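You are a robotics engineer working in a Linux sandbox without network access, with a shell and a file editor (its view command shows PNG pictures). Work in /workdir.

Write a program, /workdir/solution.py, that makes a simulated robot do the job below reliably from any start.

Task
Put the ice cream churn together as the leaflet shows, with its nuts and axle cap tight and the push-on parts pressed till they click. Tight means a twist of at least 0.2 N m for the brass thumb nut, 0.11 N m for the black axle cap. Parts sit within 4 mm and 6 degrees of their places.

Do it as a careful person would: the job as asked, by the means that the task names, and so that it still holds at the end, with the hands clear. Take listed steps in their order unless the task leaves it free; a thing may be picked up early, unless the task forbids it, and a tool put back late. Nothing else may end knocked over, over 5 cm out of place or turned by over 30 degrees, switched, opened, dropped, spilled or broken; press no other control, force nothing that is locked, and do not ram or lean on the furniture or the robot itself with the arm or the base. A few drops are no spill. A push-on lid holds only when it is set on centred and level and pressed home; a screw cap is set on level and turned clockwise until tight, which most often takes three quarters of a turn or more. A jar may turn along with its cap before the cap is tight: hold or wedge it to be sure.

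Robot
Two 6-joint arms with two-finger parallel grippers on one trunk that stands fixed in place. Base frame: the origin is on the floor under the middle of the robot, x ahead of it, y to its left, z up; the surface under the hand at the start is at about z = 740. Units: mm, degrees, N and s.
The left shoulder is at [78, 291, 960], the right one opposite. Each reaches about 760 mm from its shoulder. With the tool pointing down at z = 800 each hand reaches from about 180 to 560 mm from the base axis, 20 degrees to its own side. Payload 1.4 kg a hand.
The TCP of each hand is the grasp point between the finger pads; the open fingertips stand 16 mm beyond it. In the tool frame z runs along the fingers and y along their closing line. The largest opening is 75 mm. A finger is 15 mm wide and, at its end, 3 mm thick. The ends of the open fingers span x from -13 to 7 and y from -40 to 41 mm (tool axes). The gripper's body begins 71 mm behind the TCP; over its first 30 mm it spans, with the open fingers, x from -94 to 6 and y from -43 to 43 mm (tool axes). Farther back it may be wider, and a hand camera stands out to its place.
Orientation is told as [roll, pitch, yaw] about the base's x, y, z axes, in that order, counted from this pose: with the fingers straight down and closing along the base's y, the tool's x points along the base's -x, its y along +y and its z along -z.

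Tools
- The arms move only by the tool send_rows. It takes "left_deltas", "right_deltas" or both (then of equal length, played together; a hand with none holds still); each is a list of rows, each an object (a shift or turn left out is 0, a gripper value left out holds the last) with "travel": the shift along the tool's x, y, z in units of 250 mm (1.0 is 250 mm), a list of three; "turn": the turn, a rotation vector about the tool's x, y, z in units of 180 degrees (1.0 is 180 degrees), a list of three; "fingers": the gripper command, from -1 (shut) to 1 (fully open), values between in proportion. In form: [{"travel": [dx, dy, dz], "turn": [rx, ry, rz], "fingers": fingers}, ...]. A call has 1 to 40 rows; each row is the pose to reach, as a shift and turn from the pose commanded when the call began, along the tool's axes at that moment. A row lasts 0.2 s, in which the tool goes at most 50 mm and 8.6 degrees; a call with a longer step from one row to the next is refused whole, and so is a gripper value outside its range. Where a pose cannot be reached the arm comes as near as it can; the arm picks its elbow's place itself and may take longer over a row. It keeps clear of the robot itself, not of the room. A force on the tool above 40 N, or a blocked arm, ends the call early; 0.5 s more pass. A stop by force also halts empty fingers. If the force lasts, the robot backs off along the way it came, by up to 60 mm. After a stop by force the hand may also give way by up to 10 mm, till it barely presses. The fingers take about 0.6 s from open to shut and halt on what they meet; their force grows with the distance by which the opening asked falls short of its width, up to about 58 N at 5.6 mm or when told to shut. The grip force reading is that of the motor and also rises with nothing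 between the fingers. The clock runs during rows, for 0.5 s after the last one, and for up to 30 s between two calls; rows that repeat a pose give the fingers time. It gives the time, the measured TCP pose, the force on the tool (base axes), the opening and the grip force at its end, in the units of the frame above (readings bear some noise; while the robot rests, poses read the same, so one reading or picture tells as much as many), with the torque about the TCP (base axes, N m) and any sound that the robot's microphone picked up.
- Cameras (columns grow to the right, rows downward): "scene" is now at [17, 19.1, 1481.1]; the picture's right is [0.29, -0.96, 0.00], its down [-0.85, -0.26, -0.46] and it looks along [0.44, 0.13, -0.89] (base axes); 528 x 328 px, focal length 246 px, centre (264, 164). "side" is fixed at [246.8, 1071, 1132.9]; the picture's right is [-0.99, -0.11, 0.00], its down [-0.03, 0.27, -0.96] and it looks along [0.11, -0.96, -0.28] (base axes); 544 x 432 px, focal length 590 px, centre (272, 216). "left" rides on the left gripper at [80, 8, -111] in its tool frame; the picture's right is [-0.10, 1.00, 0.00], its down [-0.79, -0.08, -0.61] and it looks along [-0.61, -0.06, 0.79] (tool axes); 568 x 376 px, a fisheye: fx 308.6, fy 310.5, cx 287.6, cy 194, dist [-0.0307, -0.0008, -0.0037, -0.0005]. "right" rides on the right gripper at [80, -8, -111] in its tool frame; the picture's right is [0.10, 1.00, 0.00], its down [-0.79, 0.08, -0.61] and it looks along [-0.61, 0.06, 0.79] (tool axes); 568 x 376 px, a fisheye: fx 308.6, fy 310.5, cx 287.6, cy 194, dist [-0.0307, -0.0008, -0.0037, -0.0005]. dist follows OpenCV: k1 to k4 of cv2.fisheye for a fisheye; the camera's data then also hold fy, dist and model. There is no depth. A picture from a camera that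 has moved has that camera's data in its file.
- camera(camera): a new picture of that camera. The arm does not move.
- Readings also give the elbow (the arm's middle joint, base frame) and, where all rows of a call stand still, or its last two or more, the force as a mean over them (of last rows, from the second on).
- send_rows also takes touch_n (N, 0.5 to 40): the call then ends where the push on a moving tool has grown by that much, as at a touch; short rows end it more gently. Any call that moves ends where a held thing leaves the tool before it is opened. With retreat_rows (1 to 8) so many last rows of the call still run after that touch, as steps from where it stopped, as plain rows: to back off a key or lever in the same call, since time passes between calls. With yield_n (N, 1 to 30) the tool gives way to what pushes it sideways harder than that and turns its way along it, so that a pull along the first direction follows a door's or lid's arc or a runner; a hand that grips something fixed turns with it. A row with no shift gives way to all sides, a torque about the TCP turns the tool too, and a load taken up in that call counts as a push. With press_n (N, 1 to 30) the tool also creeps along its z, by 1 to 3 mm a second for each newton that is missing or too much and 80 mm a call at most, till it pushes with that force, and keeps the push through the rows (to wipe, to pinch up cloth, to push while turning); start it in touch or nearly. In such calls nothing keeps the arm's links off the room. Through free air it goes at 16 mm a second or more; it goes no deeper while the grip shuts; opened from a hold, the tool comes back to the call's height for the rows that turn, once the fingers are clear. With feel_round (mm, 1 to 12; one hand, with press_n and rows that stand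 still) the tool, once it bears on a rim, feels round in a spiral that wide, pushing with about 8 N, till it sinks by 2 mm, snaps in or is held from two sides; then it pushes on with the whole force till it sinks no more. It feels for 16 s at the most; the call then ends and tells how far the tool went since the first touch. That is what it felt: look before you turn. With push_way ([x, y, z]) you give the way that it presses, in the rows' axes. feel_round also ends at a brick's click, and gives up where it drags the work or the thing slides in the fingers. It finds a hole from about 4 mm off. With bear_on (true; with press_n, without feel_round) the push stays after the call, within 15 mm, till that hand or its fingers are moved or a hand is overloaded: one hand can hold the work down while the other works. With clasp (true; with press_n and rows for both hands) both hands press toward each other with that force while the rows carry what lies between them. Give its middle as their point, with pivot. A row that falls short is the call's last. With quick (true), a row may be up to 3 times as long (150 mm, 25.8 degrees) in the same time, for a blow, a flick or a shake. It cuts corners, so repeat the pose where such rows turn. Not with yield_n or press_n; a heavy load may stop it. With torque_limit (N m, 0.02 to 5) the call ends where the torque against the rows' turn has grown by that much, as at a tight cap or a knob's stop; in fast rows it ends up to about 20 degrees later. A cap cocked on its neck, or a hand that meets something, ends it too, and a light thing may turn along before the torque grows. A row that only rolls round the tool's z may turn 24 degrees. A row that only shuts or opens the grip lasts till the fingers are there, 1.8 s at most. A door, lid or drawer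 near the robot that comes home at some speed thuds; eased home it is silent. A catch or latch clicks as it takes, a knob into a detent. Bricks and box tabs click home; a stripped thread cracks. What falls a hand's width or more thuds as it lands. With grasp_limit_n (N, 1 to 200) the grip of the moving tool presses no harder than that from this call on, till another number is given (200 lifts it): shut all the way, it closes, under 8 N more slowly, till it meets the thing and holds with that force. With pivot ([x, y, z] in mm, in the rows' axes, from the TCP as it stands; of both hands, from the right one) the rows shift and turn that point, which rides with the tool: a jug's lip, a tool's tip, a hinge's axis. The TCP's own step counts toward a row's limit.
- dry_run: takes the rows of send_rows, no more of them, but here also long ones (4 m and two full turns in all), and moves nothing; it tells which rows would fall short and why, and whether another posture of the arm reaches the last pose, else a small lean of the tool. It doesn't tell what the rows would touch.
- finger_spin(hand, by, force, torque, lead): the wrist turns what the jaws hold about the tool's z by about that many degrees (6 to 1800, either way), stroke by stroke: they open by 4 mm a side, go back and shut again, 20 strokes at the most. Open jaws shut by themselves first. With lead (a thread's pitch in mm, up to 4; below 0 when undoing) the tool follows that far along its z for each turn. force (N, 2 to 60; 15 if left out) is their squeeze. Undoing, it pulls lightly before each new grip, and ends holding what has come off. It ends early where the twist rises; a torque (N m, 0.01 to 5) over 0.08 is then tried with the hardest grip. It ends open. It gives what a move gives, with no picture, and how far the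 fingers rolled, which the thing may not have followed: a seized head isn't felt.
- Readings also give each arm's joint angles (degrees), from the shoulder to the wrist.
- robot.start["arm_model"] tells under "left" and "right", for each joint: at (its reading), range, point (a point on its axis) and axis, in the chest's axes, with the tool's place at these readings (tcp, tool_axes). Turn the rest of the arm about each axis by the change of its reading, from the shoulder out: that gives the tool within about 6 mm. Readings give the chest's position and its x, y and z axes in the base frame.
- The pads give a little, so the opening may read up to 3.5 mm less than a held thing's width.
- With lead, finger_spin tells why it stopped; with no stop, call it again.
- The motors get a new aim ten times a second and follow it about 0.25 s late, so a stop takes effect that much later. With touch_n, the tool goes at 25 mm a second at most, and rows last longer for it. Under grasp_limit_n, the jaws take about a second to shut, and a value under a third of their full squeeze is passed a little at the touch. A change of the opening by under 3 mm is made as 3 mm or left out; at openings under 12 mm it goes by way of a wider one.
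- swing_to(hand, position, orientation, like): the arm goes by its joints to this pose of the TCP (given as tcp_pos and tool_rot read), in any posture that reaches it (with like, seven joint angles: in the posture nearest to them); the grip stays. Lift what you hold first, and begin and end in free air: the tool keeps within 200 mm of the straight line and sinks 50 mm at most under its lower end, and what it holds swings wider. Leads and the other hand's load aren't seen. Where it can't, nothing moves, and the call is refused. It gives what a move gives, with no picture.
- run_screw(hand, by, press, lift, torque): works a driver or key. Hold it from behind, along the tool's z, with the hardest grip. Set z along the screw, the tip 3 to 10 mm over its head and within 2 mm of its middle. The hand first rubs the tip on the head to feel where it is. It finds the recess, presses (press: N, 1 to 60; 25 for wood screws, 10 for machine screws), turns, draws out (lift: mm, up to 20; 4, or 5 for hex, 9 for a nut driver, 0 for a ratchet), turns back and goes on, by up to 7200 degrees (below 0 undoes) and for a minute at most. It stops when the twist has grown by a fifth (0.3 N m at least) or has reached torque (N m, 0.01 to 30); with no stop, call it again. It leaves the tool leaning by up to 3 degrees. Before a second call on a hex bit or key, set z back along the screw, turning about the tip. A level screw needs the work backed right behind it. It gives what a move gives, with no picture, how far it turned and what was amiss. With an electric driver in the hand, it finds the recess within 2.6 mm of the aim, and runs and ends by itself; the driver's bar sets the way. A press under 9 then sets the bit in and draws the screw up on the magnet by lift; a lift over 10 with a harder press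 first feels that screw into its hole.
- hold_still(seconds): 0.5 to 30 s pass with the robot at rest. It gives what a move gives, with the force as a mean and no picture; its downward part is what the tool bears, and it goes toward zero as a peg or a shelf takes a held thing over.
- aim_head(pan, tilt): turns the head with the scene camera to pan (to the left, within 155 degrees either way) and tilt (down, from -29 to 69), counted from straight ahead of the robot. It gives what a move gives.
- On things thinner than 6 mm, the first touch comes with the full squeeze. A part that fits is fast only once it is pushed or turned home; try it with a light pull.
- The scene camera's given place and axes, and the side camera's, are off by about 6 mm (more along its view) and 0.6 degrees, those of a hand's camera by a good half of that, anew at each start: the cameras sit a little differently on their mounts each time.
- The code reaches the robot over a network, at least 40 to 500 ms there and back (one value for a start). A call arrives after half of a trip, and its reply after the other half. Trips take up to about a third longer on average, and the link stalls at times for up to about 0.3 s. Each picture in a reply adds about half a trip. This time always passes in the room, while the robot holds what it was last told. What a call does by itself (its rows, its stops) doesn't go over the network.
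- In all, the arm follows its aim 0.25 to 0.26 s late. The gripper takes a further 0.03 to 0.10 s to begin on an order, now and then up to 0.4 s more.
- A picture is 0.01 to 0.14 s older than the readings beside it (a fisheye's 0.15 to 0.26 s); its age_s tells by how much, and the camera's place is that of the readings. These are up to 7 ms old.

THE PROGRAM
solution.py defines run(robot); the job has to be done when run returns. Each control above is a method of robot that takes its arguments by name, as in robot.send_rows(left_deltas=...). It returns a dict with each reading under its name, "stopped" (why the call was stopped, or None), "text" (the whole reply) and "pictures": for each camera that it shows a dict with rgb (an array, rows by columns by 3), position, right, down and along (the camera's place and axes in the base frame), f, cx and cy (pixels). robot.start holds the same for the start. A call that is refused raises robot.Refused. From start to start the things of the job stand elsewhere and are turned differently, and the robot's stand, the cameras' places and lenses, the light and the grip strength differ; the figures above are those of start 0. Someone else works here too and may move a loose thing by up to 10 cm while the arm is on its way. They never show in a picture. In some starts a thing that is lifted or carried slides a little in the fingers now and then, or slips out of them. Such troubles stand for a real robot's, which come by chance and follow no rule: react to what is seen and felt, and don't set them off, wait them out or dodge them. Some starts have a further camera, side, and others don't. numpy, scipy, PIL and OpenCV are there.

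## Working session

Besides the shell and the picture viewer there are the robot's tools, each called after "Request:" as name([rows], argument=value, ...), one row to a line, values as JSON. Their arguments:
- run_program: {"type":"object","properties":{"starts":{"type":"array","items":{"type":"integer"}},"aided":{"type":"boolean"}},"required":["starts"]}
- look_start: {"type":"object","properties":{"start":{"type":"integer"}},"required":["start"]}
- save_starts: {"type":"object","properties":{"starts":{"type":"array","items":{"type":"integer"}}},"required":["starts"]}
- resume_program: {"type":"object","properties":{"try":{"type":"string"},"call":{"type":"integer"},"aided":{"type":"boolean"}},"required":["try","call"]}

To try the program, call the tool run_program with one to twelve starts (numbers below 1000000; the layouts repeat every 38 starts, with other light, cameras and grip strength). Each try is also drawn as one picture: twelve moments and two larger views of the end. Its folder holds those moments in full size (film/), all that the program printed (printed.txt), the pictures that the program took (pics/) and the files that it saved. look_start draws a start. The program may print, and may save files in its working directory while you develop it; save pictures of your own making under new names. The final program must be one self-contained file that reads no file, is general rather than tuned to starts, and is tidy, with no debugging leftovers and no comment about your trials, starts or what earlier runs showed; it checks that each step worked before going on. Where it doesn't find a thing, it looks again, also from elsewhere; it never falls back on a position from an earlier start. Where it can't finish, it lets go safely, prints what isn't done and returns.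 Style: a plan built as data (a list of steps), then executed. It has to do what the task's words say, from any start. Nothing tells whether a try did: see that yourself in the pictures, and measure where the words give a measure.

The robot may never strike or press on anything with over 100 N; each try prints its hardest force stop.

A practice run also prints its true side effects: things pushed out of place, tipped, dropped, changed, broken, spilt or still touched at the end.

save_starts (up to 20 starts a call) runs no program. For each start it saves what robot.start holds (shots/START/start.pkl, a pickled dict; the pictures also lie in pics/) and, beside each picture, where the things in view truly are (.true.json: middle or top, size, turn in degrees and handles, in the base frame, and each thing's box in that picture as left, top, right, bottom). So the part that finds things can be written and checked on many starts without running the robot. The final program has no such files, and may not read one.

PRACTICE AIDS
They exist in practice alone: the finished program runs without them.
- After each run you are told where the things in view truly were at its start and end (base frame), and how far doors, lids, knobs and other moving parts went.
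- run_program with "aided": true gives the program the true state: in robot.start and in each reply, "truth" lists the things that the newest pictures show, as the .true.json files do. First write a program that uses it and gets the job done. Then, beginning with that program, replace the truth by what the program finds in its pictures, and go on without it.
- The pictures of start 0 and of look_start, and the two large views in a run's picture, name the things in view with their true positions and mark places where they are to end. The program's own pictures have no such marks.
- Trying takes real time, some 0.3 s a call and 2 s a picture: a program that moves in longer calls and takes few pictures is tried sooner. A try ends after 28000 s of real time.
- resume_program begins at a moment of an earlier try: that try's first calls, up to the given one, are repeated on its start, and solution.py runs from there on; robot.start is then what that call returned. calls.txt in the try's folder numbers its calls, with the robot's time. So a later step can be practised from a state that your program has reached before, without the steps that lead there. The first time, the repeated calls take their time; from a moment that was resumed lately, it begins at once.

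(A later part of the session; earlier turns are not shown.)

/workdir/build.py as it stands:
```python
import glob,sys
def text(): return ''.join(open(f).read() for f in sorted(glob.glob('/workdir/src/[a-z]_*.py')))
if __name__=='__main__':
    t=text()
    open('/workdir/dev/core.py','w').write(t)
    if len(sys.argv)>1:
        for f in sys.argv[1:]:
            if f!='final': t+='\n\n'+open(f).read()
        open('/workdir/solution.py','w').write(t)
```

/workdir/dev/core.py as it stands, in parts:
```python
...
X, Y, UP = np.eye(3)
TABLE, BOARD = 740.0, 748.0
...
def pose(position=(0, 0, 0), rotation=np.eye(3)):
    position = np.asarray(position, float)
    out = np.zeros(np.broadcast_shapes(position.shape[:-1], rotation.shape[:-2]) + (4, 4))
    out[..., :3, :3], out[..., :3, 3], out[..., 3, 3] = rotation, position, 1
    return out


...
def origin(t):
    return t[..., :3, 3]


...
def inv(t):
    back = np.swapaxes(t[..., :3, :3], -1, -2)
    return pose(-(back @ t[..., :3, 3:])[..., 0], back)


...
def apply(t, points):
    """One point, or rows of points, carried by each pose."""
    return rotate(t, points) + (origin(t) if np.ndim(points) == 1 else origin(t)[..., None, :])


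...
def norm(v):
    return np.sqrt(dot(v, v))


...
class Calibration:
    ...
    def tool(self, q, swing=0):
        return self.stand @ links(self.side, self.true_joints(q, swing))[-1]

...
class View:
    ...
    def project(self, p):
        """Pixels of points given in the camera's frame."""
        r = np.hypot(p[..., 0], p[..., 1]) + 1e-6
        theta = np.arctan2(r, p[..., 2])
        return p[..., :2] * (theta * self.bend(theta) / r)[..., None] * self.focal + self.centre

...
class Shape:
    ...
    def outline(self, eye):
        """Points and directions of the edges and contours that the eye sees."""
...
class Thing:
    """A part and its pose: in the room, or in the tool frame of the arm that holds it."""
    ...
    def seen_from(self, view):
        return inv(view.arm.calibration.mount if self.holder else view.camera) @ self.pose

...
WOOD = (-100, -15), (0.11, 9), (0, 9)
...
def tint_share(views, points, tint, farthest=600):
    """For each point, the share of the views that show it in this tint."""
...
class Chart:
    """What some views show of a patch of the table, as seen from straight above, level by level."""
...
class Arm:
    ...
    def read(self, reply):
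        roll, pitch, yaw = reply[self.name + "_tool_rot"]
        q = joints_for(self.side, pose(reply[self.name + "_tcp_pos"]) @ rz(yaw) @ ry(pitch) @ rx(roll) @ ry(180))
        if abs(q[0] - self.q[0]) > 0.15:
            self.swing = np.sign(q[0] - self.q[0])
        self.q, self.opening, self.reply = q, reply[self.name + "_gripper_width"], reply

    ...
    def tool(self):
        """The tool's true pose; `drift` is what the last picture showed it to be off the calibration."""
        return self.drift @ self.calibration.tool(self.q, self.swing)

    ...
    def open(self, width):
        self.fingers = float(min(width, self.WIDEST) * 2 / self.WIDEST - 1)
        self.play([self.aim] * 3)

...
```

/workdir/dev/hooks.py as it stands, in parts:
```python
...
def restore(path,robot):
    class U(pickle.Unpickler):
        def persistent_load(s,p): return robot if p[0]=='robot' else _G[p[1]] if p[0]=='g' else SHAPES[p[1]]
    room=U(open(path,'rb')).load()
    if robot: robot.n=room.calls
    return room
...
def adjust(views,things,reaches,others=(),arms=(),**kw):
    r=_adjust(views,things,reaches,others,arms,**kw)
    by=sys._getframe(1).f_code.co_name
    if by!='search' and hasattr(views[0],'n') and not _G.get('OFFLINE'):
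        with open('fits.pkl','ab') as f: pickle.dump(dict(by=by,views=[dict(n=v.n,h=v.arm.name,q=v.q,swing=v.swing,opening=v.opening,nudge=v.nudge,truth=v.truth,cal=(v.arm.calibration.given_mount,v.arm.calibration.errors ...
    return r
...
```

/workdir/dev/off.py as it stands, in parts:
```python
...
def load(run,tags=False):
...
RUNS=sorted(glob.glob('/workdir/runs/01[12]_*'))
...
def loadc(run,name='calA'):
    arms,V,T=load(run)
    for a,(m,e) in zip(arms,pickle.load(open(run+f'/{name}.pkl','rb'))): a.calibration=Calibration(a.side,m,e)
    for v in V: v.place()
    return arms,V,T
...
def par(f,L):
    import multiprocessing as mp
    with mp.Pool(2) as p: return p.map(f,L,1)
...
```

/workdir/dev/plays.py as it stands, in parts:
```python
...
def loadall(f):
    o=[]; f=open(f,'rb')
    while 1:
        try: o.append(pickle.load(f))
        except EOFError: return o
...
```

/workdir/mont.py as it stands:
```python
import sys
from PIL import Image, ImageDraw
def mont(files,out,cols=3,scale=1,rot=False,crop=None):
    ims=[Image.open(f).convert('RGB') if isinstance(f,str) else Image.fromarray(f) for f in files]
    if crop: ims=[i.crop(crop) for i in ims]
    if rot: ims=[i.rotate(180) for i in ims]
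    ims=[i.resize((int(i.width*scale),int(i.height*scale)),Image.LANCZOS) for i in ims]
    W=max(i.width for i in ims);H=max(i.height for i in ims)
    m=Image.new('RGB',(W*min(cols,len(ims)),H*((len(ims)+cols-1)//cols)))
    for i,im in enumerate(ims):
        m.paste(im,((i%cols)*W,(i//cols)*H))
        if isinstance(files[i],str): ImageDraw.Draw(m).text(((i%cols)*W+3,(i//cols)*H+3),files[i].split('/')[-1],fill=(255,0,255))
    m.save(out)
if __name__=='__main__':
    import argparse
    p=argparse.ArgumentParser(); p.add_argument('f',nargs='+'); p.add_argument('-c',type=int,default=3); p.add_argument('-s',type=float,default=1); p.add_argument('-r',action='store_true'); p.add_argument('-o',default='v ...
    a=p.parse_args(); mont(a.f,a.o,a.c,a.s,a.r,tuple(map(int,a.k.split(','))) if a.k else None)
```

View /workdir/v/a.png

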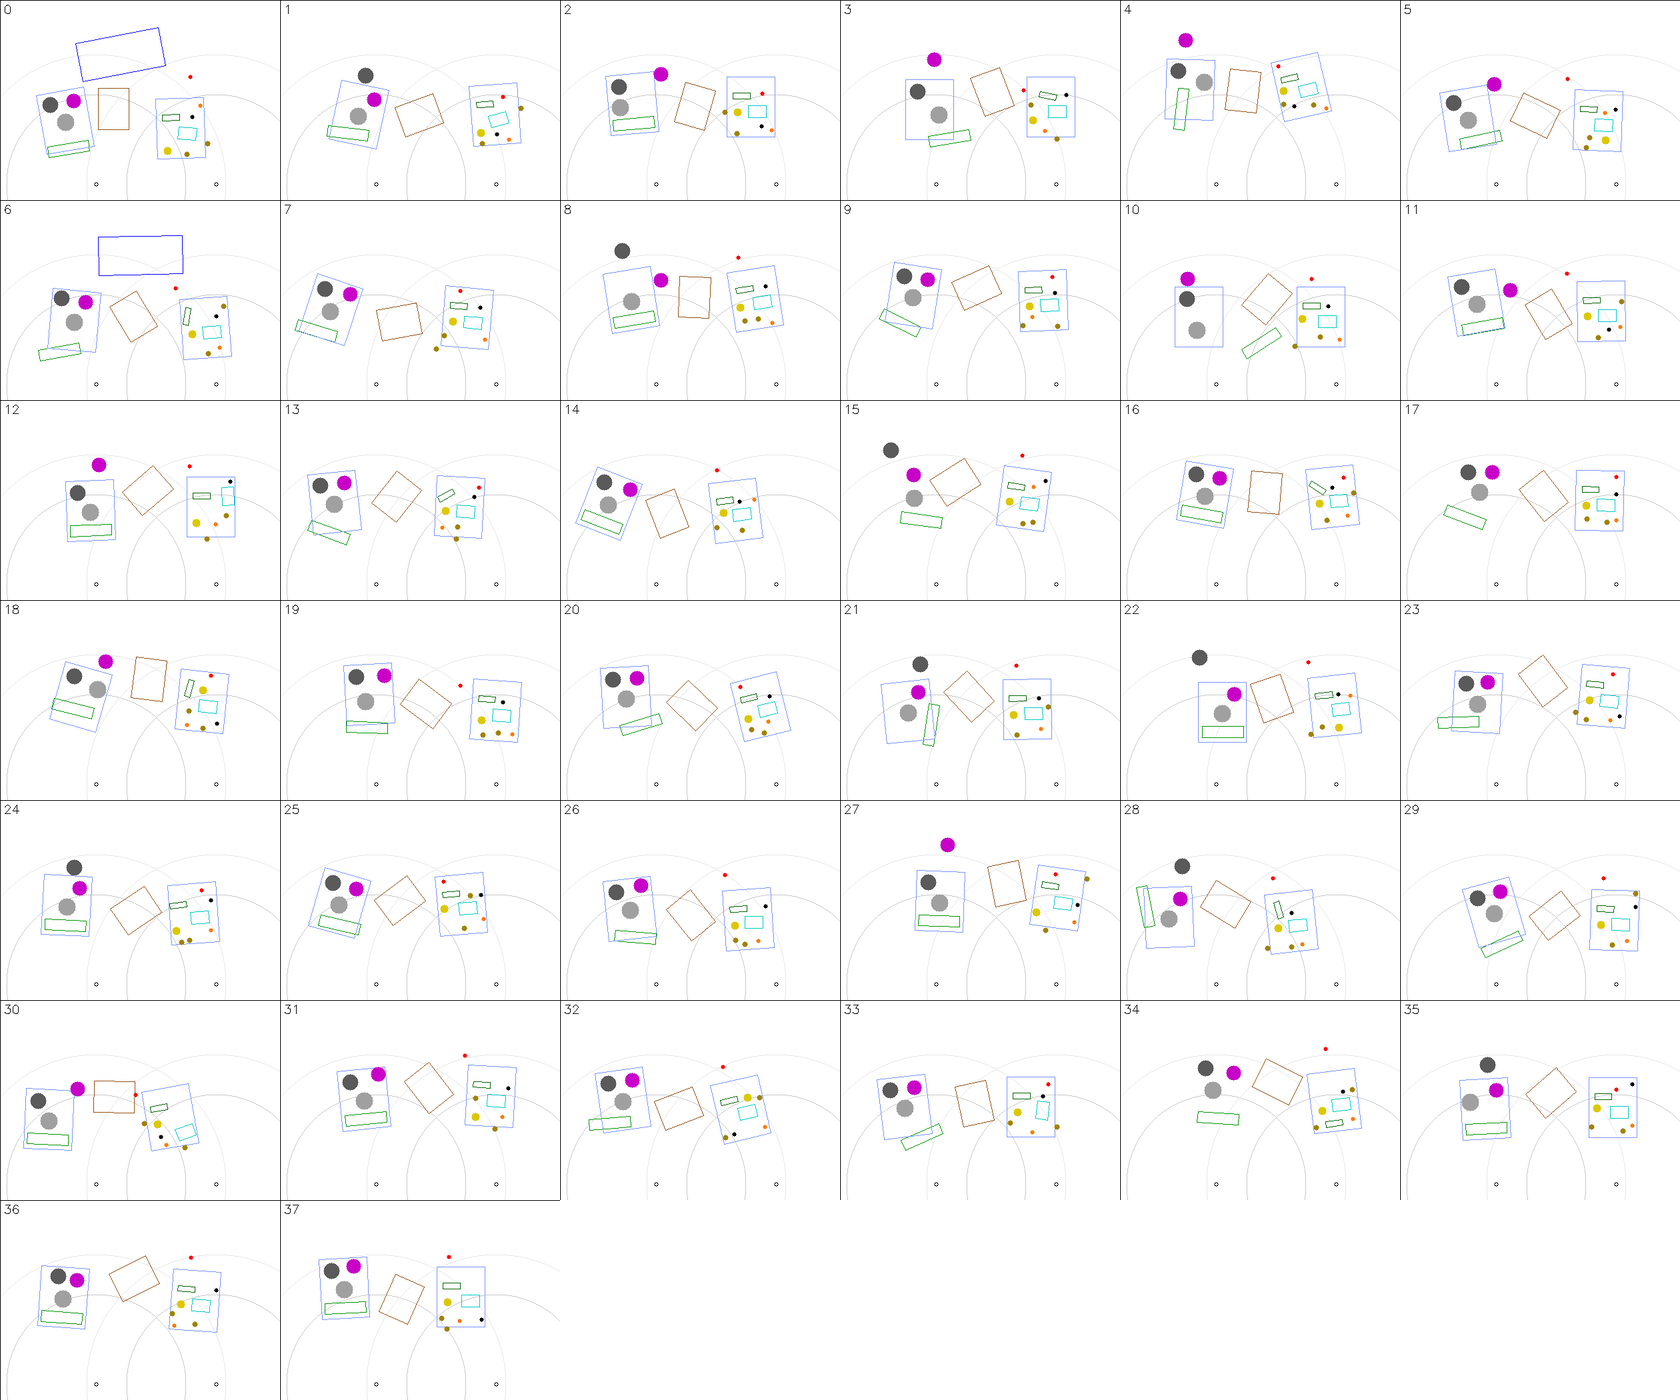

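```bash
cd /workdir && cat > dev/t23.py <<'E'
from off import *
def f(run):
    arms,V,T=loadc(run,'calB'); th=[Thing(*x) for x in pickle.load(open(run+'/thingsB.pkl','rb'))[0]]
    chart=Chart(V,(150,-650),(880,750)); w=tint_share(V,chart.spots+TABLE*UP,WOOD)
    pickle.dump(w,open(run+'/wood.pkl','wb'))
    im=np.dstack([w*255]*3).astype(np.uint8)
    for t in th:
        for p in apply(t.pose,t.shape.hull[::3]): 
            c=((p[:2]-chart.spots[0,0,:2])/3).round().astype(int); im[np.clip(c[1],0,len(im)-1),np.clip(c[0],0,im.shape[1]-1)]=(255,0,0)
    return np.ascontiguousarray(im.transpose(1,0,2)[::-1,::-1][50:,30:-30])
mont(par(f,RUNS),'/workdir/v/a.png',4,1)
E
cd dev && python3 t23.py
```

```text
(no output)
```

View /workdir/v/a.png

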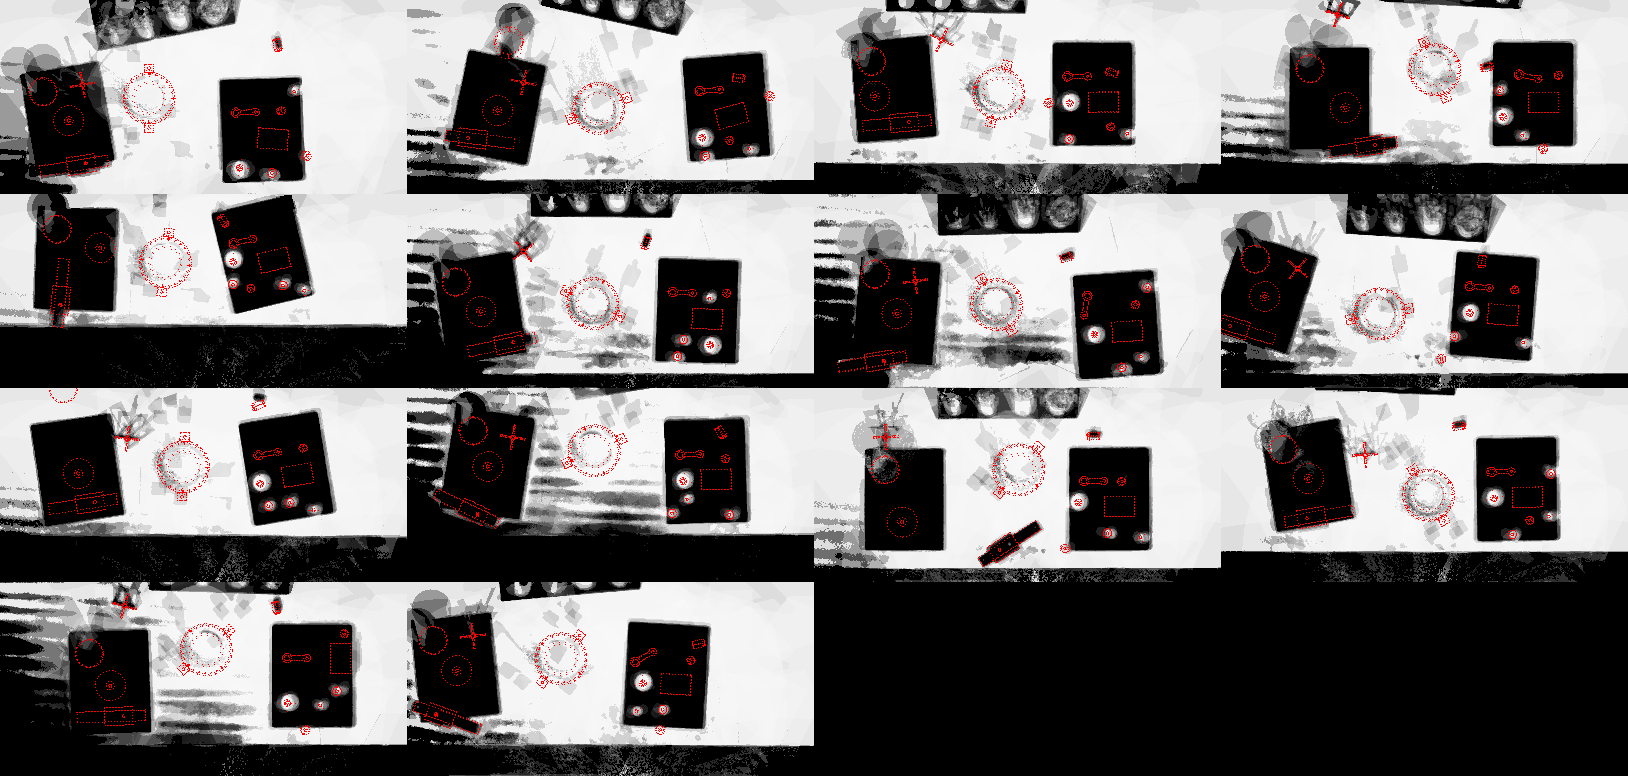

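```bash
cd /workdir/dev && sed -i 's/w=tint_share(V,chart.spots+TABLE\*UP,WOOD)/w=sum(tint_share(V,chart.spots+TABLE*UP,t) for t in (WOOD,((-130,0),(0.02,.11),(5.35,9))))/' t23.py && python3 t23.py
```

```text
(no output)
```

View /workdir/v/a.png

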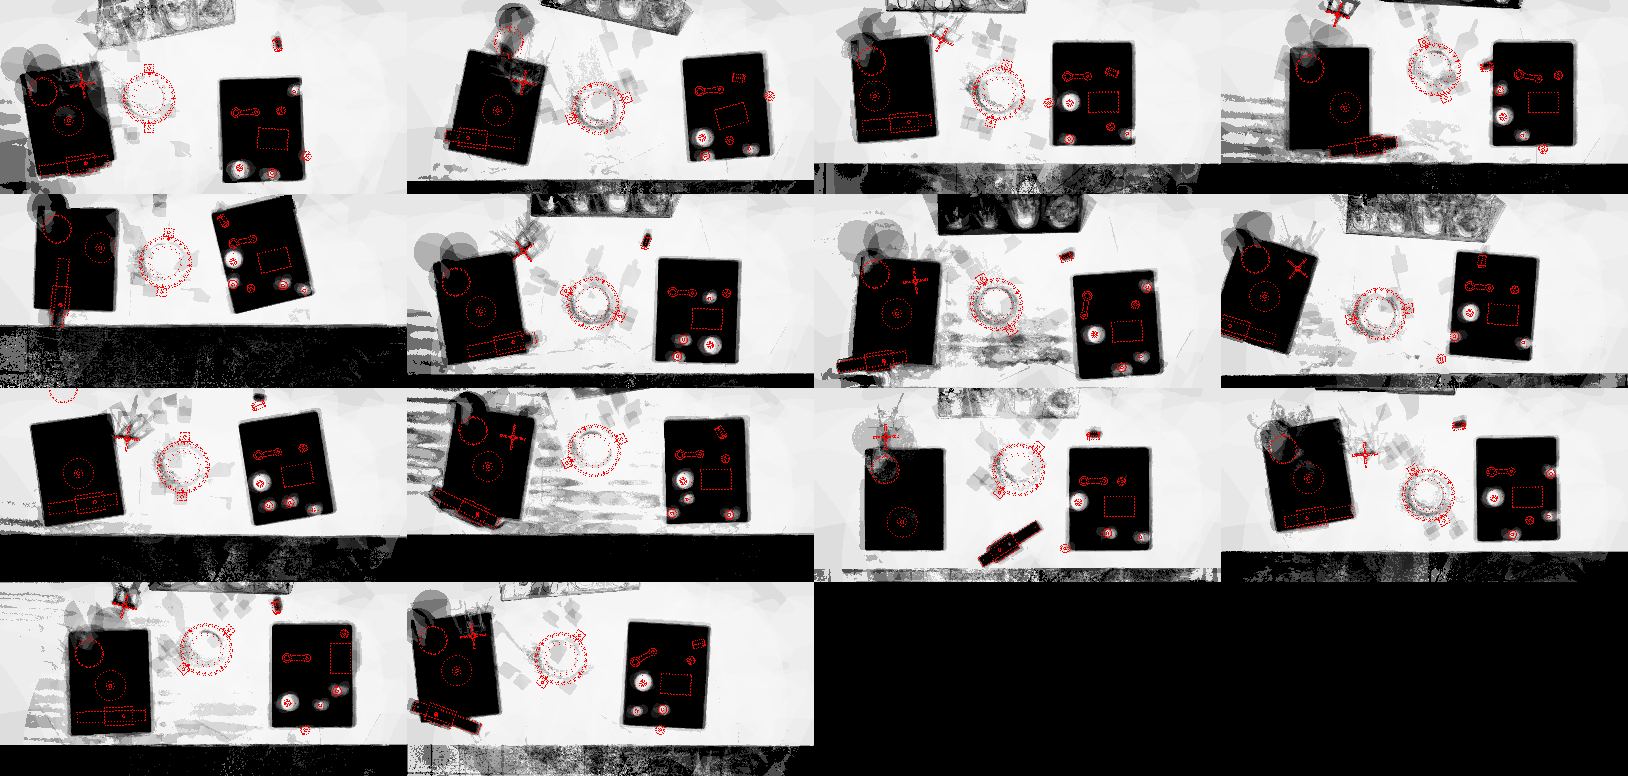

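```bash
cd /workdir && cat > dev/offh.py <<'E'
import os; os.environ["OPENBLAS_NUM_THREADS"]="1"
import sys; sys.path.insert(0,'/workdir'); sys.path.insert(0,'/workdir/dev')
from build import text
OFFLINE=1
exec(text()); exec(open('/workdir/dev/hooks.py').read())
from mont import mont
import glob
def dots(v,uv,box=None,k=2.5,col=(255,0,255),gamma=1,im=None):
    l,t,r,b=box or (0,0,568,376)
    if im is None: im=cv2.resize((255*(v.rgb[t:b,l:r]/255)**gamma).astype(np.uint8),None,fx=k,fy=k,interpolation=cv2.INTER_CUBIC)
    for p in (uv-[l,t]+.5)*k-.5: cv2.circle(im,tuple((p*16).round().astype(int)),10,col,-1,cv2.LINE_AA,4)
    return im
def crop(v,th,T,size=300,show=True,pad=1.25,gamma=.7):
    pl=th.seen_from(v); c=apply(pl,th.shape.centre); r=int(np.clip(310*th.shape.radius*pad/norm(c),10,180)); u=np.clip(v.project(c).round().astype(int),[r,r],[568-r,376-r])
    uv=[v.project(apply(t.seen_from(v),t.shape.outline(origin(inv(t.seen_from(v))))[0])) for t in T if t.holder in(None,v.arm)] if show else []
    return dots(v,np.concatenate(uv+[np.zeros((0,2))]),(u[0]-r,u[1]-r,u[0]+r,u[1]+r),size/2/r,gamma=gamma)
E
cat > dev/t24.py <<'E'
exec(open('/workdir/dev/offh.py').read())
room=restore('/workdir/runs/020_start29/over_nut.pkl',None); arm=room.arms[1]; th=arm.held
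print(origin(th.pose),origin(th.expected)); adjust(room.V,[th],(3,2,1.5),room.things,steady=True); print(origin(th.pose))
print('base y in tool',arm.tool[1,:3],'seat y in tool',th.pose[:3,1], origin(arm.tool))
T=[t for t in room.things if t.kind in('pail','bridge') or t is th]
mont([crop(v,th,T,400,s,2.5) for v in room.V[-2:] for s in (0,1)]+[cv2.resize(v.rgb,(400,265)) for v in room.V[:4]],'/workdir/v/a.png',4)
E
python3 dev/t24.py; cat runs/030_start29/printed.txt | cut -c1-100; grep -A16 '## nut' runs/020_start29/printed.txt | cut -c1-200
```

```text
[-4.16  0.44 21.88] [-1.45 -0.   19.01]
[-3.32  0.33 20.7 ]
base y in tool [0.78 0.61 0.1 ] seat y in tool [-0.96  0.26 -0.14] [346.04  79.16 919.67]
[-3.32  0.33 20.7 ]
s 0 0 [-0.6 -0.1 20.2] [-0.1  1.   9.9] 9.7 [-0.1  1.8  9.8] 2.5 
s 1.5 0 [-2.   0.5 15.5] [-2.4 -0.3  9.8] 9.6 [-2.5  1.   9.5] 3.5 
s 1.5 180 [ 0.7 -0.9 15.8] [ 0.2 -0.7  9.8] 9.5 [0.3 0.8 9.5] 2.7 
s 2.5 90 [-4.1 -1.9 19.1] [-3.8 -2.1 11.2] 9.6 [-3.1 -2.8  9.8] 3.7 
s 2.5 270 [ 1.7  2.3 15.7] [1.2 2.2 9.2] 5.2 [0.4 5.4 4.2] 4.3 
s 3.5 45 [-3.7  1.2 16.3] [-4.1  1.1  9.1] 8.8 [-3.8  2.1  8.6] 1.8 
s 3.5 225 [ 4.4 -0.9  9.4] [ 3.5 -0.7  9. ] 8.8 [ 3.8 -2.   8.8] 2.5 
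s 6 135 [-1.2 -5.5 16.1] [-0.8 -5.5  9.3] 8.8 [-0.6 -6.5  8.7] 5.6 
f 0 0 [-0.4 -0.4 16.2] [-0.4 -1.2  8.9] 8.6 [-0.6 -2.   8.7] 2.3 ['the right tool went since the fir
f 1.5 0 [-0.6  1.2 13.1] [-0.8  1.8  7.4] 4.6 [-0.6  2.9  2. ] 3.2 ['the right tool went since the f
f 1.5 180 [ 0.4 -1.3 16.2] [ 1.7 -1.9  7.2] 7.0 [ 1.2 -2.6  7. ] 3.0 ['the right tool went since the
f 2.5 90 [-5.4 -1.2 21.2] [-4.3 -1.7 12.5] 7.3 [-2.4 -2.4  6.8] 2.4 ['the right tool went since the 
f 2.5 270 [ 1.8  0.9 15.7] [2.6 1.5 7.1] 6.6 [ 2.3 -1.9  6.8] 2.8 ['the right tool went since the fi
f 3.5 45 [-4.9  1.2 16.1] [-3.3  1.9  7.4] 6.9 [-3.2 -1.7  7.1] 3.1 ['the right tool went since the 
f 3.5 225 [ 2.8  0.1 17.5] [ 3.7 -0.4  8.6] 6.9 [ 3.3 -1.5  6.7] 3.3 ['the right tool went since the
f 6 135 [ 0.2 -6.2 16.9] [ 1.7 -6.5  9.8] 7.1 [ 2.1 -8.3  6.7] 3.4 ['the right tool went since the f
[-2.58  0.37 18.07]
## nut 0.52 [ 254.85 -281.9   749.24] 0.4
 grasp right 2.1 5.0 [ 17.  18. 143.  24.  93. -39.]
nut opening 25.2 [ 0.16  0.91 -1.05 -0.18  0.23 -0.02] [-0.38 -1.09 -1.11  0.31  0.24 -0.02]
 in hand 0.32338576484939413 [-1.66  0.31  2.66  0.13 -2.59  0.02]
 seen [('nut', 0.36, array([-4.39,  0.37, 22.14])), ('pail', 0.55, array([400.54,   6.57, 741.17])), ('bridge', 0.42, array([400.76,   7.56, 870.68]))]
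 hover [-3.66  0.28 19.67  0.51  1.09  0.05] [-3.54  1.15 20.01  0.34  1.22  0.01]
 hover [-1.7   0.29 20.34  0.04  0.92 -0.04] [-1.86  0.3  20.49  0.01  1.11 -0.06]
SAVED over_nut call 337
   set [-1.   0.5 18.9  0.1  0.7 -0.1] [-2.4, -1.7, -2.6] 25.2
   poke [-0.7  0.3 12.1 -0.   0.1 -0. ] [-1.2, -1.9, -0.2] 25.2
   poke [ 0.5  0.6  7.7 -0.  -0.7 -0.1] [-3.0, -3.2, -0.3] 25.2
   F3 [ 0.6  2.3  4.2  0.5 -0.9 -0.1] [-3.1, -2.0, -0.4] 25.5
   F6 [ 1.4  2.3  3.4  0.8 -1.   0.2] [-4.2, -2.8, 2.0] 25.5
   F9 [ 1.3  2.7  2.7  0.9 -1.   0.4] [0.1, -0.8, 6.5] 25.5
   relaxed [ 1.   1.9  4.5  0.5 -0.8  0.5] [-4.3, -3.9, -3.1] 25.5
SAVED held_nut call 350
```

View /workdir/v/a.png

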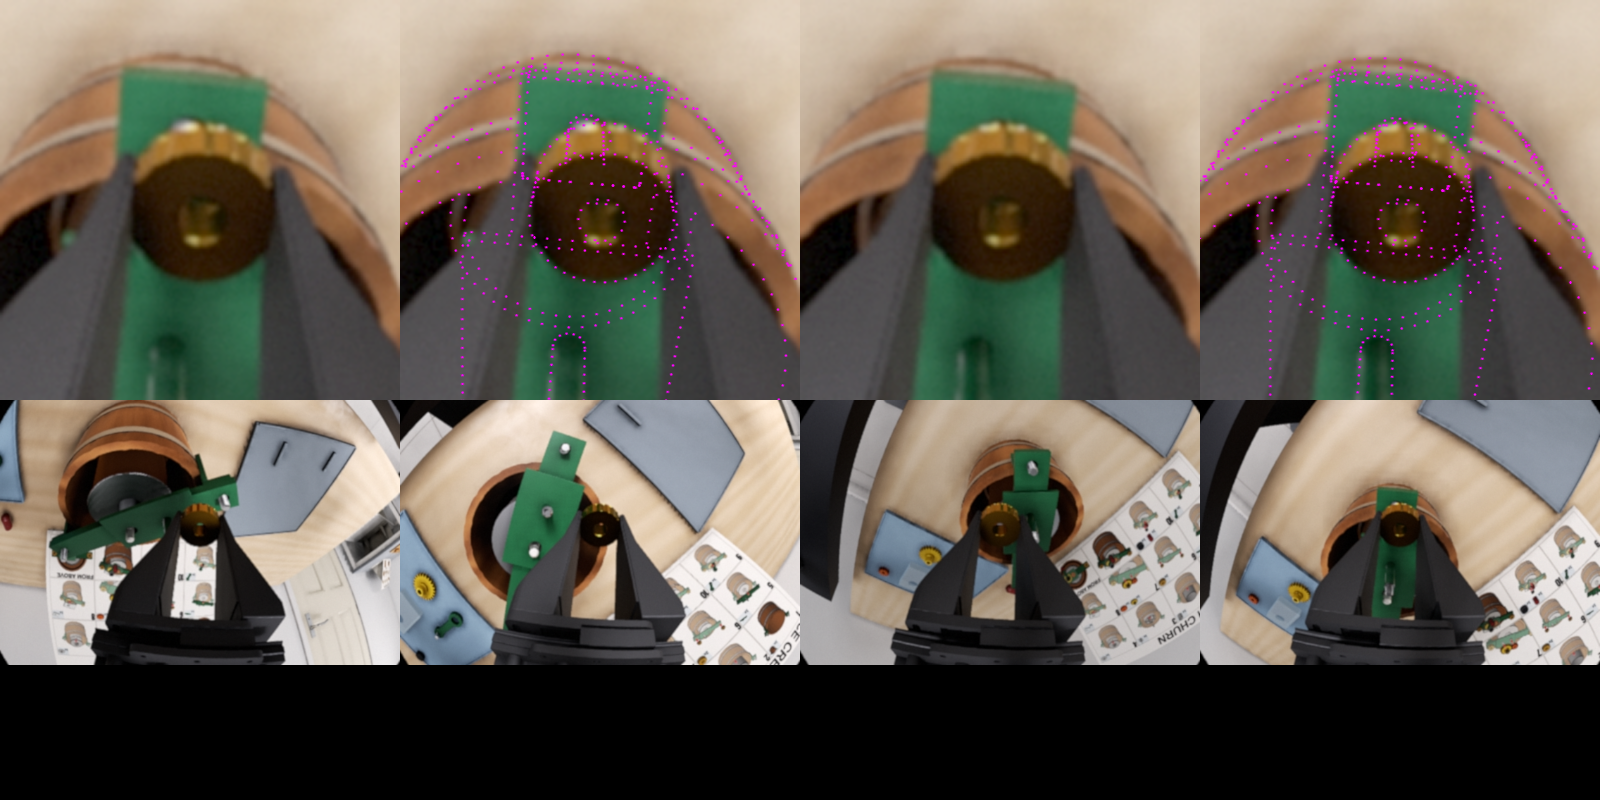

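```bash
cd /workdir && sed -n '/^def run/,$p' runs/029_start29/solution.py; cat runs/029_start29/printed.txt | cut -c1-200; sed -n '/^def run/,$p' runs/015_start29/solution.py;  cat runs/013_start29/printed.txt runs/015_start29/printed.txt runs/016_start29/printed.txt | cut -c1-160 | head -70
```

```text
def run(robot):
    robot=Spy(robot); room=restore('/workdir/runs/013_start29/survey.pkl',robot); pail=get(room,'pail')
    end=at(-65,25)@pail.pose@rz(-40); g=plan_grasp(room,pail,pail.pose,end[None],10,room.arms); arm=g.arm; print(arm.name,g.cost,arm.joints(pail.pose@g.tool),arm.joints(end@g.tool))
    arm.open(30); room.go(arm,arm.joints(pail.pose@g.tool@at(z=-35))); arm.slide(pail.pose@g.tool,.2); arm.shut(200); print(arm.opening)
    arm.slide(end@g.tool,.1)
    for i in range(4):
        print(untwist(inv(end)@arm.tool@inv(g.tool)),arm.reply[arm.name+'_contact_force'],arm.reply[arm.name+'_moment'])
        arm.glide(arm.aim+.7*(arm.joints(end@g.tool)-arm.q),.1)
    arm.glide(arm.q+arm.lag(0),.2); print(origin(arm.tool@inv(g.tool)),heading(axis(arm.tool@inv(g.tool),0))); arm.open(25); arm.slide(arm.tool@at(z=-40))
right 1.0153225547060225 [ 49.35  30.86  95.08  52.98  89.52 -76.76] [ 61.87  38.73  81.68  58.25  89.37 -24.24]
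9.0
[ -8.34 -21.54   2.51  -2.73   1.17  -0.69] [3.7, -2.7, -0.2] [0.08, -0.08, -0.04]
[ -7.36 -19.94   2.66  -2.65   0.98  -0.9 ] [5.6, -1.0, -0.8] [0.09, -0.21, -0.1]
[ -5.98 -16.49   2.55  -2.47   0.89  -1.1 ] [6.3, -0.4, 0.1] [-0.03, -0.28, -0.21]
[-2.88 -8.27  1.72 -1.8   0.57 -0.81] [7.2, -0.4, 0.4] [0.06, -0.47, -0.25]
[345.19  28.03 742.08] 87.22902746135291
def run(robot):
    robot=Spy(robot); room=restore('/workdir/runs/013_start29/can.pkl',robot)
    pail,can,dasher,lid,bridge=[get(room,k) for k in ('pail','can','dasher','lid','bridge')]
    can.pose=pail.pose@at(z=10)
    put(room,dasher,can,at(z=3),R[::2],100,108,ringmarks(42,101),[pail,can],9)
    put(room,lid,dasher,at(z=92),R,47,55,np.r_[ringmarks(5,138),ringmarks(42,98)],[pail,can,dasher],24)
    put(room,bridge,pail,at(z=129),R[::12],22,30,np.r_[ringmarks(10,130,90),ringmarks(10,130,-90)],[pail,dasher,lid],12)
[('leaflet', 0.0), ('pail', 0.55), ('bridge', 0.54), ('large gear', 0.26), ('crank', 0.47), ('nut', 0.49), ('nut', 0.46), ('small gear', 0.31), ('grip', 0.57), 
       [ 0.25,  0.59,  0.54,  0.26,  0.25,  0.25]]), array([[-0.56, -0.67, -0.53, -0.28, -0.42, -0.65],
       [ 0.3 ,  0.54,  0.35,  0.47,  0.45,  0.29]])]
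SAVED survey call 50
can 0.593298281883333 [487.29 394.41 748.2 ] 0.098681760614584
 grasp left 1.3824433560652218 15.000000000000018 [ -6.87  34.47  88.95  43.91  85.42 -24.06]
can opening 3.6 [ 0.77  0.02  1.34 -0.01  0.18  0.07] [ 0.49 -0.04  1.1  -0.1   0.07  0.07]
 in hand 0.38261929038258385 [-1.05 -0.26  0.09  0.12  0.17  1.32]
 seen [('can', 0.53, array([20.62, 41.29, 98.43])), ('pail', 0.53, array([401.46,   6.6 , 740.75]))]
 hover [ 2.18 -0.43 11.8  -0.46 -0.59 -0.01] [ 2.18 -1.28 11.9  -0.49 -0.49  0.07] [-0.14  0.18  0.2   0.02 -0.04 -0.02]
 hover [ 2.04 -0.04 10.07 -0.13 -0.61  0.28] [ 2.22 -0.61 10.13 -0.11 -0.59  0.1 ] [-0.06  0.22  0.23 -0.01 -0.05  0.  ]
  set [ 0.32  0.39 10.55  0.1  -0.24  0.13] [-0.62  0.49 -0.24] [-3.3, 2.1, -3.5] []
  poke [-1.34  0.42  2.48 -0.05  0.54  0.15] [ 2.11 -2.24 -1.97] [-2.8, 2.3, -2.1] []
  1 [-0.26  0.22  1.54  0.01  0.42  0.17] [-7.25  6.99 -5.47] [-0.6, 0.2, -1.3] []
  -2 [ 0.42 -0.07  1.43  0.04  0.2   0.09] [-6.16  6.12 -6.34] [0.1, -2.1, 3.2] []
  -5 [ 0.42 -0.07  1.23  0.04  0.2   0.09] [-7.69  7.51 -7.98] [1.2, -0.9, 5.6] []
  -9 [ 0.29 -0.23  0.83  0.04  0.2   0.09] [-8.96  8.74 -9.92] [1.4, -1.1, 6.3] []
  relaxed [ 0.81 -0.82  1.84  0.01  0.11  0.09] [-0.05  0.32 -0.44] [-2.8, 1.3, -3.5] []
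SAVED held_can call 103
   T wooden churn pail [401.0, 6.0, 815.0] 128.0 0 [740.0, 890.0]
   T cream can [401.0, 5.0, 800.0] -129.0 0 [750.0, 850.0]
SAVED can call 107
dasher 0.5575378950489702 [521.46 279.77 749.05] 0.1500701545253254
 grasp left 1.3764439567625886 15.000000000000018 [ 3.2  44.5  75.21 47.52 95.44 14.38]
Traceback (most recent call last):
  File "solution.py", line 1364, in run
    put(room,dasher,can,at(z=3),R[::6],100,108,ringmarks(42,101),[pail,can])
    ~~~^^^^^^^^^^^^^^^^^^^^^^^^^^^^^^^^^^^^^^^^^^^^^^^^^^^^^^^^^^^^^^^^^^^^^
  File "solution.py", line 1337, in put
    arm=take(room,th,parent.pose@rel@rz(yaws),rise)
  File "solution.py", line 1335, in take
    pick(room,th,g,V); return g.arm
    ~~~~^^^^^^^^^^^^^
  File "solution.py", line 1247, in pick
    room.go(arm, arm.joints(thing.pose @ grasp.tool @ at(z=-32)), rest=3)
    ~~~~~~~^^^^^^^^^^^^^^^^^^^^^^^^^^^^^^^^^^^^^^^^^^^^^^^^^^^^^^^^^^^^^^
  File "solution.py", line 1054, in go
    way = np.vstack([arm.q, self.route(arm, goal)])
                            ~~~~~~~~~~^^^^^^^^^^^
  File "solution.py", line 1050, in route
    raise Trouble("no clear way was found")
<run_path>.Trouble: no clear way was found
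## dasher 0.54 [521.65 279.67 748.74] 0.1
 grasp left 1.4 15.0 [ 3. 44. 76. 47. 92. -0.]
dasher opening 12.9 [-1.63  0.08 -1.04 -0.35 -0.5  -0.01] [-1.83 -0.02 -1.4  -0.37 -0.5  -0.11]
 in hand 0.5192698677459213 [-0.22 -0.01 -0.02 -0.03  0.27  0.03]
 seen [('dasher', 0.54, array([22.13,  0.25, 85.1 ])), ('pail', 0.57, array([400.69,   6.85, 740.68])), ('can', 0.63, array([401.42,   6.22, 750.47]))]
 hover [  1.21   0.61 103.52   0.2   -0.51   0.05] [  1.51   0.85 103.98   0.25  -0.6    0.03]
 hover [ -0.19  -0.31 104.77  -0.1   -0.16   0.  ] [ -0.07  -0.23 104.57  -0.02  -0.2   -0.08]
SAVED over_dasher call 149
   set [  0.9   0.3 104.1   0.2  -0.6  -0.1] [-0.1, 0.3, 0.7] 12.9
   poke [ 0.9  0.6 97.7  0.4 -0.1 -0.1] [-1.5, 2.7, -0.7] 12.9
   poke [ 0.9 -0.6 98.1  0.1 -0.1 -0.2] [-0.9, 0.6, 0.2] 12.9
   poke [-1.2  0.6 94.5  0.3  0.7 -0.1] [-3.2, 2.4, -0.9] 12.9
   down [-0.4 -1.4 71.  -0.2 -0.  -0.2] [2.8, -2.8, -0.5] 12.9
   down [ 1.2 -0.1 47.5 -0.  -0.2  0. ] [0.0, -0.4, 0.7] 12.9
   down [ 0.3  1.  23.6 -0.   0.   0.2] [-0.1, -0.1, 0.3] 12.9
   down [ 0.8  0.4  2.   0.  -0.1  0. ] [0.5, 0.2, 1.4] 12.9
   F3 [ 0.8  0.8  1.9  0.  -0.1  0.1] [-0.6, -0.2, 2.0] 12.9
   F6 [ 0.7  1.2  1.6  0.  -0.   0.1] [-2.5, 1.9, 4.4] 12.9
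   F9 [0.5 2.3 1.4 0.1 0.1 0.2] [-1.8, 1.5, 6.6] 12.9
   relaxed [ 2.2  2.   3.6  0.1 -0.2  0.2] [1.7, -1.8, 0.4] 12.9
SAVED held_dasher call 171
   T wooden churn pail [401.0, 6.0, 815.0] 128.0 0 [740.0, 890.0]
   T white dasher [402.0, 4.0, 823.0] -112.0 0 [754.0, 893.0]
SAVED dasher call 175
```

```bash
cd /workdir && cp -r src src_old1 && cat dev/ed.py && grep -A8 '## small' runs/024_start29/printed.txt | cut -c1-220; cat runs/016_start29/printed.txt | cut -c1-130 | head -24; head -16 runs/020_start29/printed.txt | cut -c1-150; python3 - <<'E'
import pickle
s=pickle.load(open('/workdir/shots/3/start.pkl','rb')); print(s.keys())
import sys; sys.path.insert(0,'dev'); from plays import loadall
L=loadall('runs/027_start29/plays.pkl'); print([e['text'] for e in L if 'snap' in e['text']][0])
E
```

```text
def sub(f,a,b):
    f='/workdir/'+f; s=open(f).read(); assert s.count(a)>=1,(f,a); open(f,'w').write(s.replace(a,b,1))
def between(f,a,b,new):
    f='/workdir/'+f; s=open(f).read(); i=s.index(a); j=s.index(b,i+1) if b else len(s); open(f,'w').write(s[:i]+new+s[j:])
## small gear 0.28 [ 276.9  -355.43  749.43] 0.6
 grasp right 2.1 0.0 [-20.  19. 139.  21.  91.  33.]
small gear opening 22.7 [-0.37  0.11 -0.22  0.1  -0.18 -0.25] [ 0.3   1.01 -0.22 -0.21  0.01 -0.25]
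 in hand 0.23883699999081812 [-0.71  0.06 -0.01  0.3  -0.42  0.24]
 seen [('small gear', 0.3, array([-1.04,  0.13, 16.75])), ('pail', 0.61, array([399.31,   6.81, 740.46])), ('bridge', 0.52, array([399.48,   7.78, 870.86])), ('dasher', 0.59, array([400.13,   5.62, 755.25]))]
 hover [ 0.13 -0.24 16.46  0.54 -0.15 -0.34] [-0.51 -0.25 16.42  0.52 -0.19 -0.63]
 hover [ 0.02  0.05 16.7   0.57 -0.36 -0.13] [ 0.08  0.31 17.19  0.3  -0.28 -0.38]
SAVED over_small_gear call 585
   set [ 0.5 -0.1 15.2  0.3 -0.4 -0.2] [0.8, -0.1, 0.2] 22.7
## lid 0.6 [381.07 354.85 748.83] 0.3
 grasp left 1.3 10.0 [-11.  29. 118.  29.  99.  53.]
lid opening 24.9 [-0.82 -0.62 -0.07  0.11 -0.16  0.12] [-1.29 -0.44  0.01  0.09 -0.16  0.02]
 in hand 0.5444900534769233 [ 0.43 -0.15 -0.03 -0.16 -0.07  0.05]
 seen [('lid', 0.49, array([ 3.41,  0.04, 25.18])), ('pail', 0.67, array([400.73,   6.71, 740.72])), ('can', 0.7, array([400.96,  
 hover [ 0.28  2.4  56.28  0.85 -0.68 -0.12] [ 0.95  2.27 56.38  0.69 -0.48 -0.1 ]
 hover [-0.28  0.22 50.13  0.23 -0.31  0.01] [ 0.29  0.13 50.38  0.13 -0.28 -0.09]
SAVED over_lid call 224
   set [-0.  -0.  51.1  0.3 -0.3 -0.1] [-1.0, 1.3, -1.4] 24.9
   poke [-0.5 -1.6 42.3 -0.7 -0.1 -0.1] [-1.6, 1.2, -1.7] 24.9
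   down [ 0.4 -0.4 19.5  0.   0.1 -0. ] [2.5, -2.6, 0.1] 24.9
   down [ 1.1 -0.7  2.7 -0.4  0.1 -0.1] [0.6, -1.2, 0.2] 24.9
   F3 [ 0.7 -1.8  1.3 -0.6  0.2 -0.1] [1.2, 0.1, -0.3] 24.9
   F6 [ 1.  -2.3 -2.8 -0.8  0.4 -0.2] [1.3, -1.2, 4.2] 24.9
   F9 [ 0.8 -2.4 -3.3 -0.8  0.4 -0.2] [-0.5, -0.9, 8.9] 24.9
   F12 [ 1.2 -3.  -3.6 -0.9  0.4 -0.2] [0.0, 0.8, 11.6] 24.9
   F15 [ 1.5 -3.3 -4.  -0.9  0.5 -0.3] [2.2, -0.8, 15.9] 24.9
   F18 [ 1.6 -3.3 -4.3 -0.9  0.5 -0.4] [-1.3, 2.3, 16.3] 24.9
   F21 [ 1.1 -3.4 -4.5 -0.9  0.5 -0.3] [1.1, 0.5, 20.1] 24.9
   F24 [ 1.  -3.8 -5.2 -1.   0.5 -0.3] [0.7, -0.6, 22.3] 24.9
   relaxed [ 1.2 -2.1 -2.5 -0.5  0.3 -0.2] [0.9, -1.1, 2.0] 24.9
SAVED held_lid call 236
   T wooden churn pail [401.0, 6.0, 815.0] 128.0 0 [740.0, 890.0]
   T can lid [401.0, 6.0, 855.0] 178.0 0 [844.0, 866.0]
## bridge 0.56 [263.47 273.48 749.01] 16.0
 grasp left 2.8 30.0 [-22.  22. 139.  31.  73.  24.]
bridge opening 7.3 [ 0.7  -0.17 -0.48  0.03  0.04 -0.25] [ 0.61  0.02 -0.54  0.03  0.04 -0.25]
 in hand 0.6476272322089353 [ 0.15  0.13 -0.38 -0.33  0.41  0.18]
 seen [('bridge', 0.71, array([  3.85, -30.85,  37.49])), ('pail', 0.63, array([400.44,   6.02, 740.76])), ('dasher', 0.57, array([401.98,   4.68, 755
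 hover [ 0.22 -0.38 28.3   0.33  0.4   0.35] [ 0.28  1.28 28.09  0.53  0.35  0.29]
 hover [ 0.33 -1.18 27.43 -0.36  0.36  0.16] [ 0.25 -1.38 27.75 -0.17  0.32  0.44]
SAVED over_bridge call 283
   set [-0.5 -0.1 28.  -0.3  0.4 -0.1] [0.5, -1.2, -2.1] 7.3
   poke [ 0.6  0.3 20.5  0.2 -0.4  0. ] [-1.0, 0.6, -0.7] 7.3
   down [ 0.3  0.6  3.1  0.3 -0.2 -0. ] [-0.5, -0.8, 0.0] 7.3
   F3 [ 1.3  0.6  1.3  0.2 -0.4  0. ] [0.4, -1.9, 0.6] 7.3
   F6 [ 2.2  0.4 -0.5 -0.  -0.7 -0. ] [-0.8, 0.4, 1.9] 7.3
   F9 [ 2.6  0.3 -1.8 -0.2 -0.8 -0.2] [1.5, -0.2, 7.3] 7.3
   F12 [ 3.1  0.3 -2.5 -0.2 -1.  -0.2] [0.8, -0.6, 9.5] 7.3
   relaxed [ 1.3  1.4  0.3  0.2 -0.3 -0.2] [-1.0, 0.5, -1.3] 7.3
dict_keys(['stopped', 'text', 'time', 'left_tcp_pos', 'left_tool_rot', 'left_contact_force', 'left_moment', 'left_gripper_width', 'left_finger_force', 'left_joint angles', 'left_elbow', 'right_tcp_pos', 'right_tool_rot', 'right_contact_force', 'right_moment', 'right_gripper_width', 'right_finger_force', 'right_joint angles', 'right_elbow', 'chest position', 'chest axes', 'pictures', 'arm_model'])
time: 2217.4
left_tcp_pos: [204.4, 471.2, 1018.8]
left_tool_rot: [-0.3, -5.6, 50.0]
left_contact_force: [1.5, 0.5, 1.2]
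left_mean force: [1.21, 1.14, 0.86]
left_moment: [-0.01, -0.01, -0.02]
left_gripper_width: 18.2
left_finger_force: 0.1
left_joint angles: [-50.1, -5.5, 0.0, 100.3, 79.6, 89.7, -0.1]
left_elbow: [56.9, 296.2, 1222.9]
right_tcp_pos: [426.7, 70.4, 934.1]
right_tool_rot: [-3.1, 44.9, -69.7]
right_contact_force: [-1.2, -0.5, 12.1]
right_mean force: [-1.63, -0.36, 13.52]
right_moment: [0.07, 0.08, -0.01]
right_gripper_width: 22.1
right_finger_force: 41.1
right_joint angles: [28.8, 52.8, 0.0, 56.7, 66.3, 45.2, 98.9]
right_elbow: [262.0, -188.9, 1120.1]
right joints allow a turn about the tool's z of: [10.0, -60.0]
chest position: [-0.1, 0.1, 959.9]
chest axes: [[1.0, 0.0, 0.0002], [0.0, 1.0, 0.0], [-0.0002, 0.0, 1.0]]
heard: snap
```

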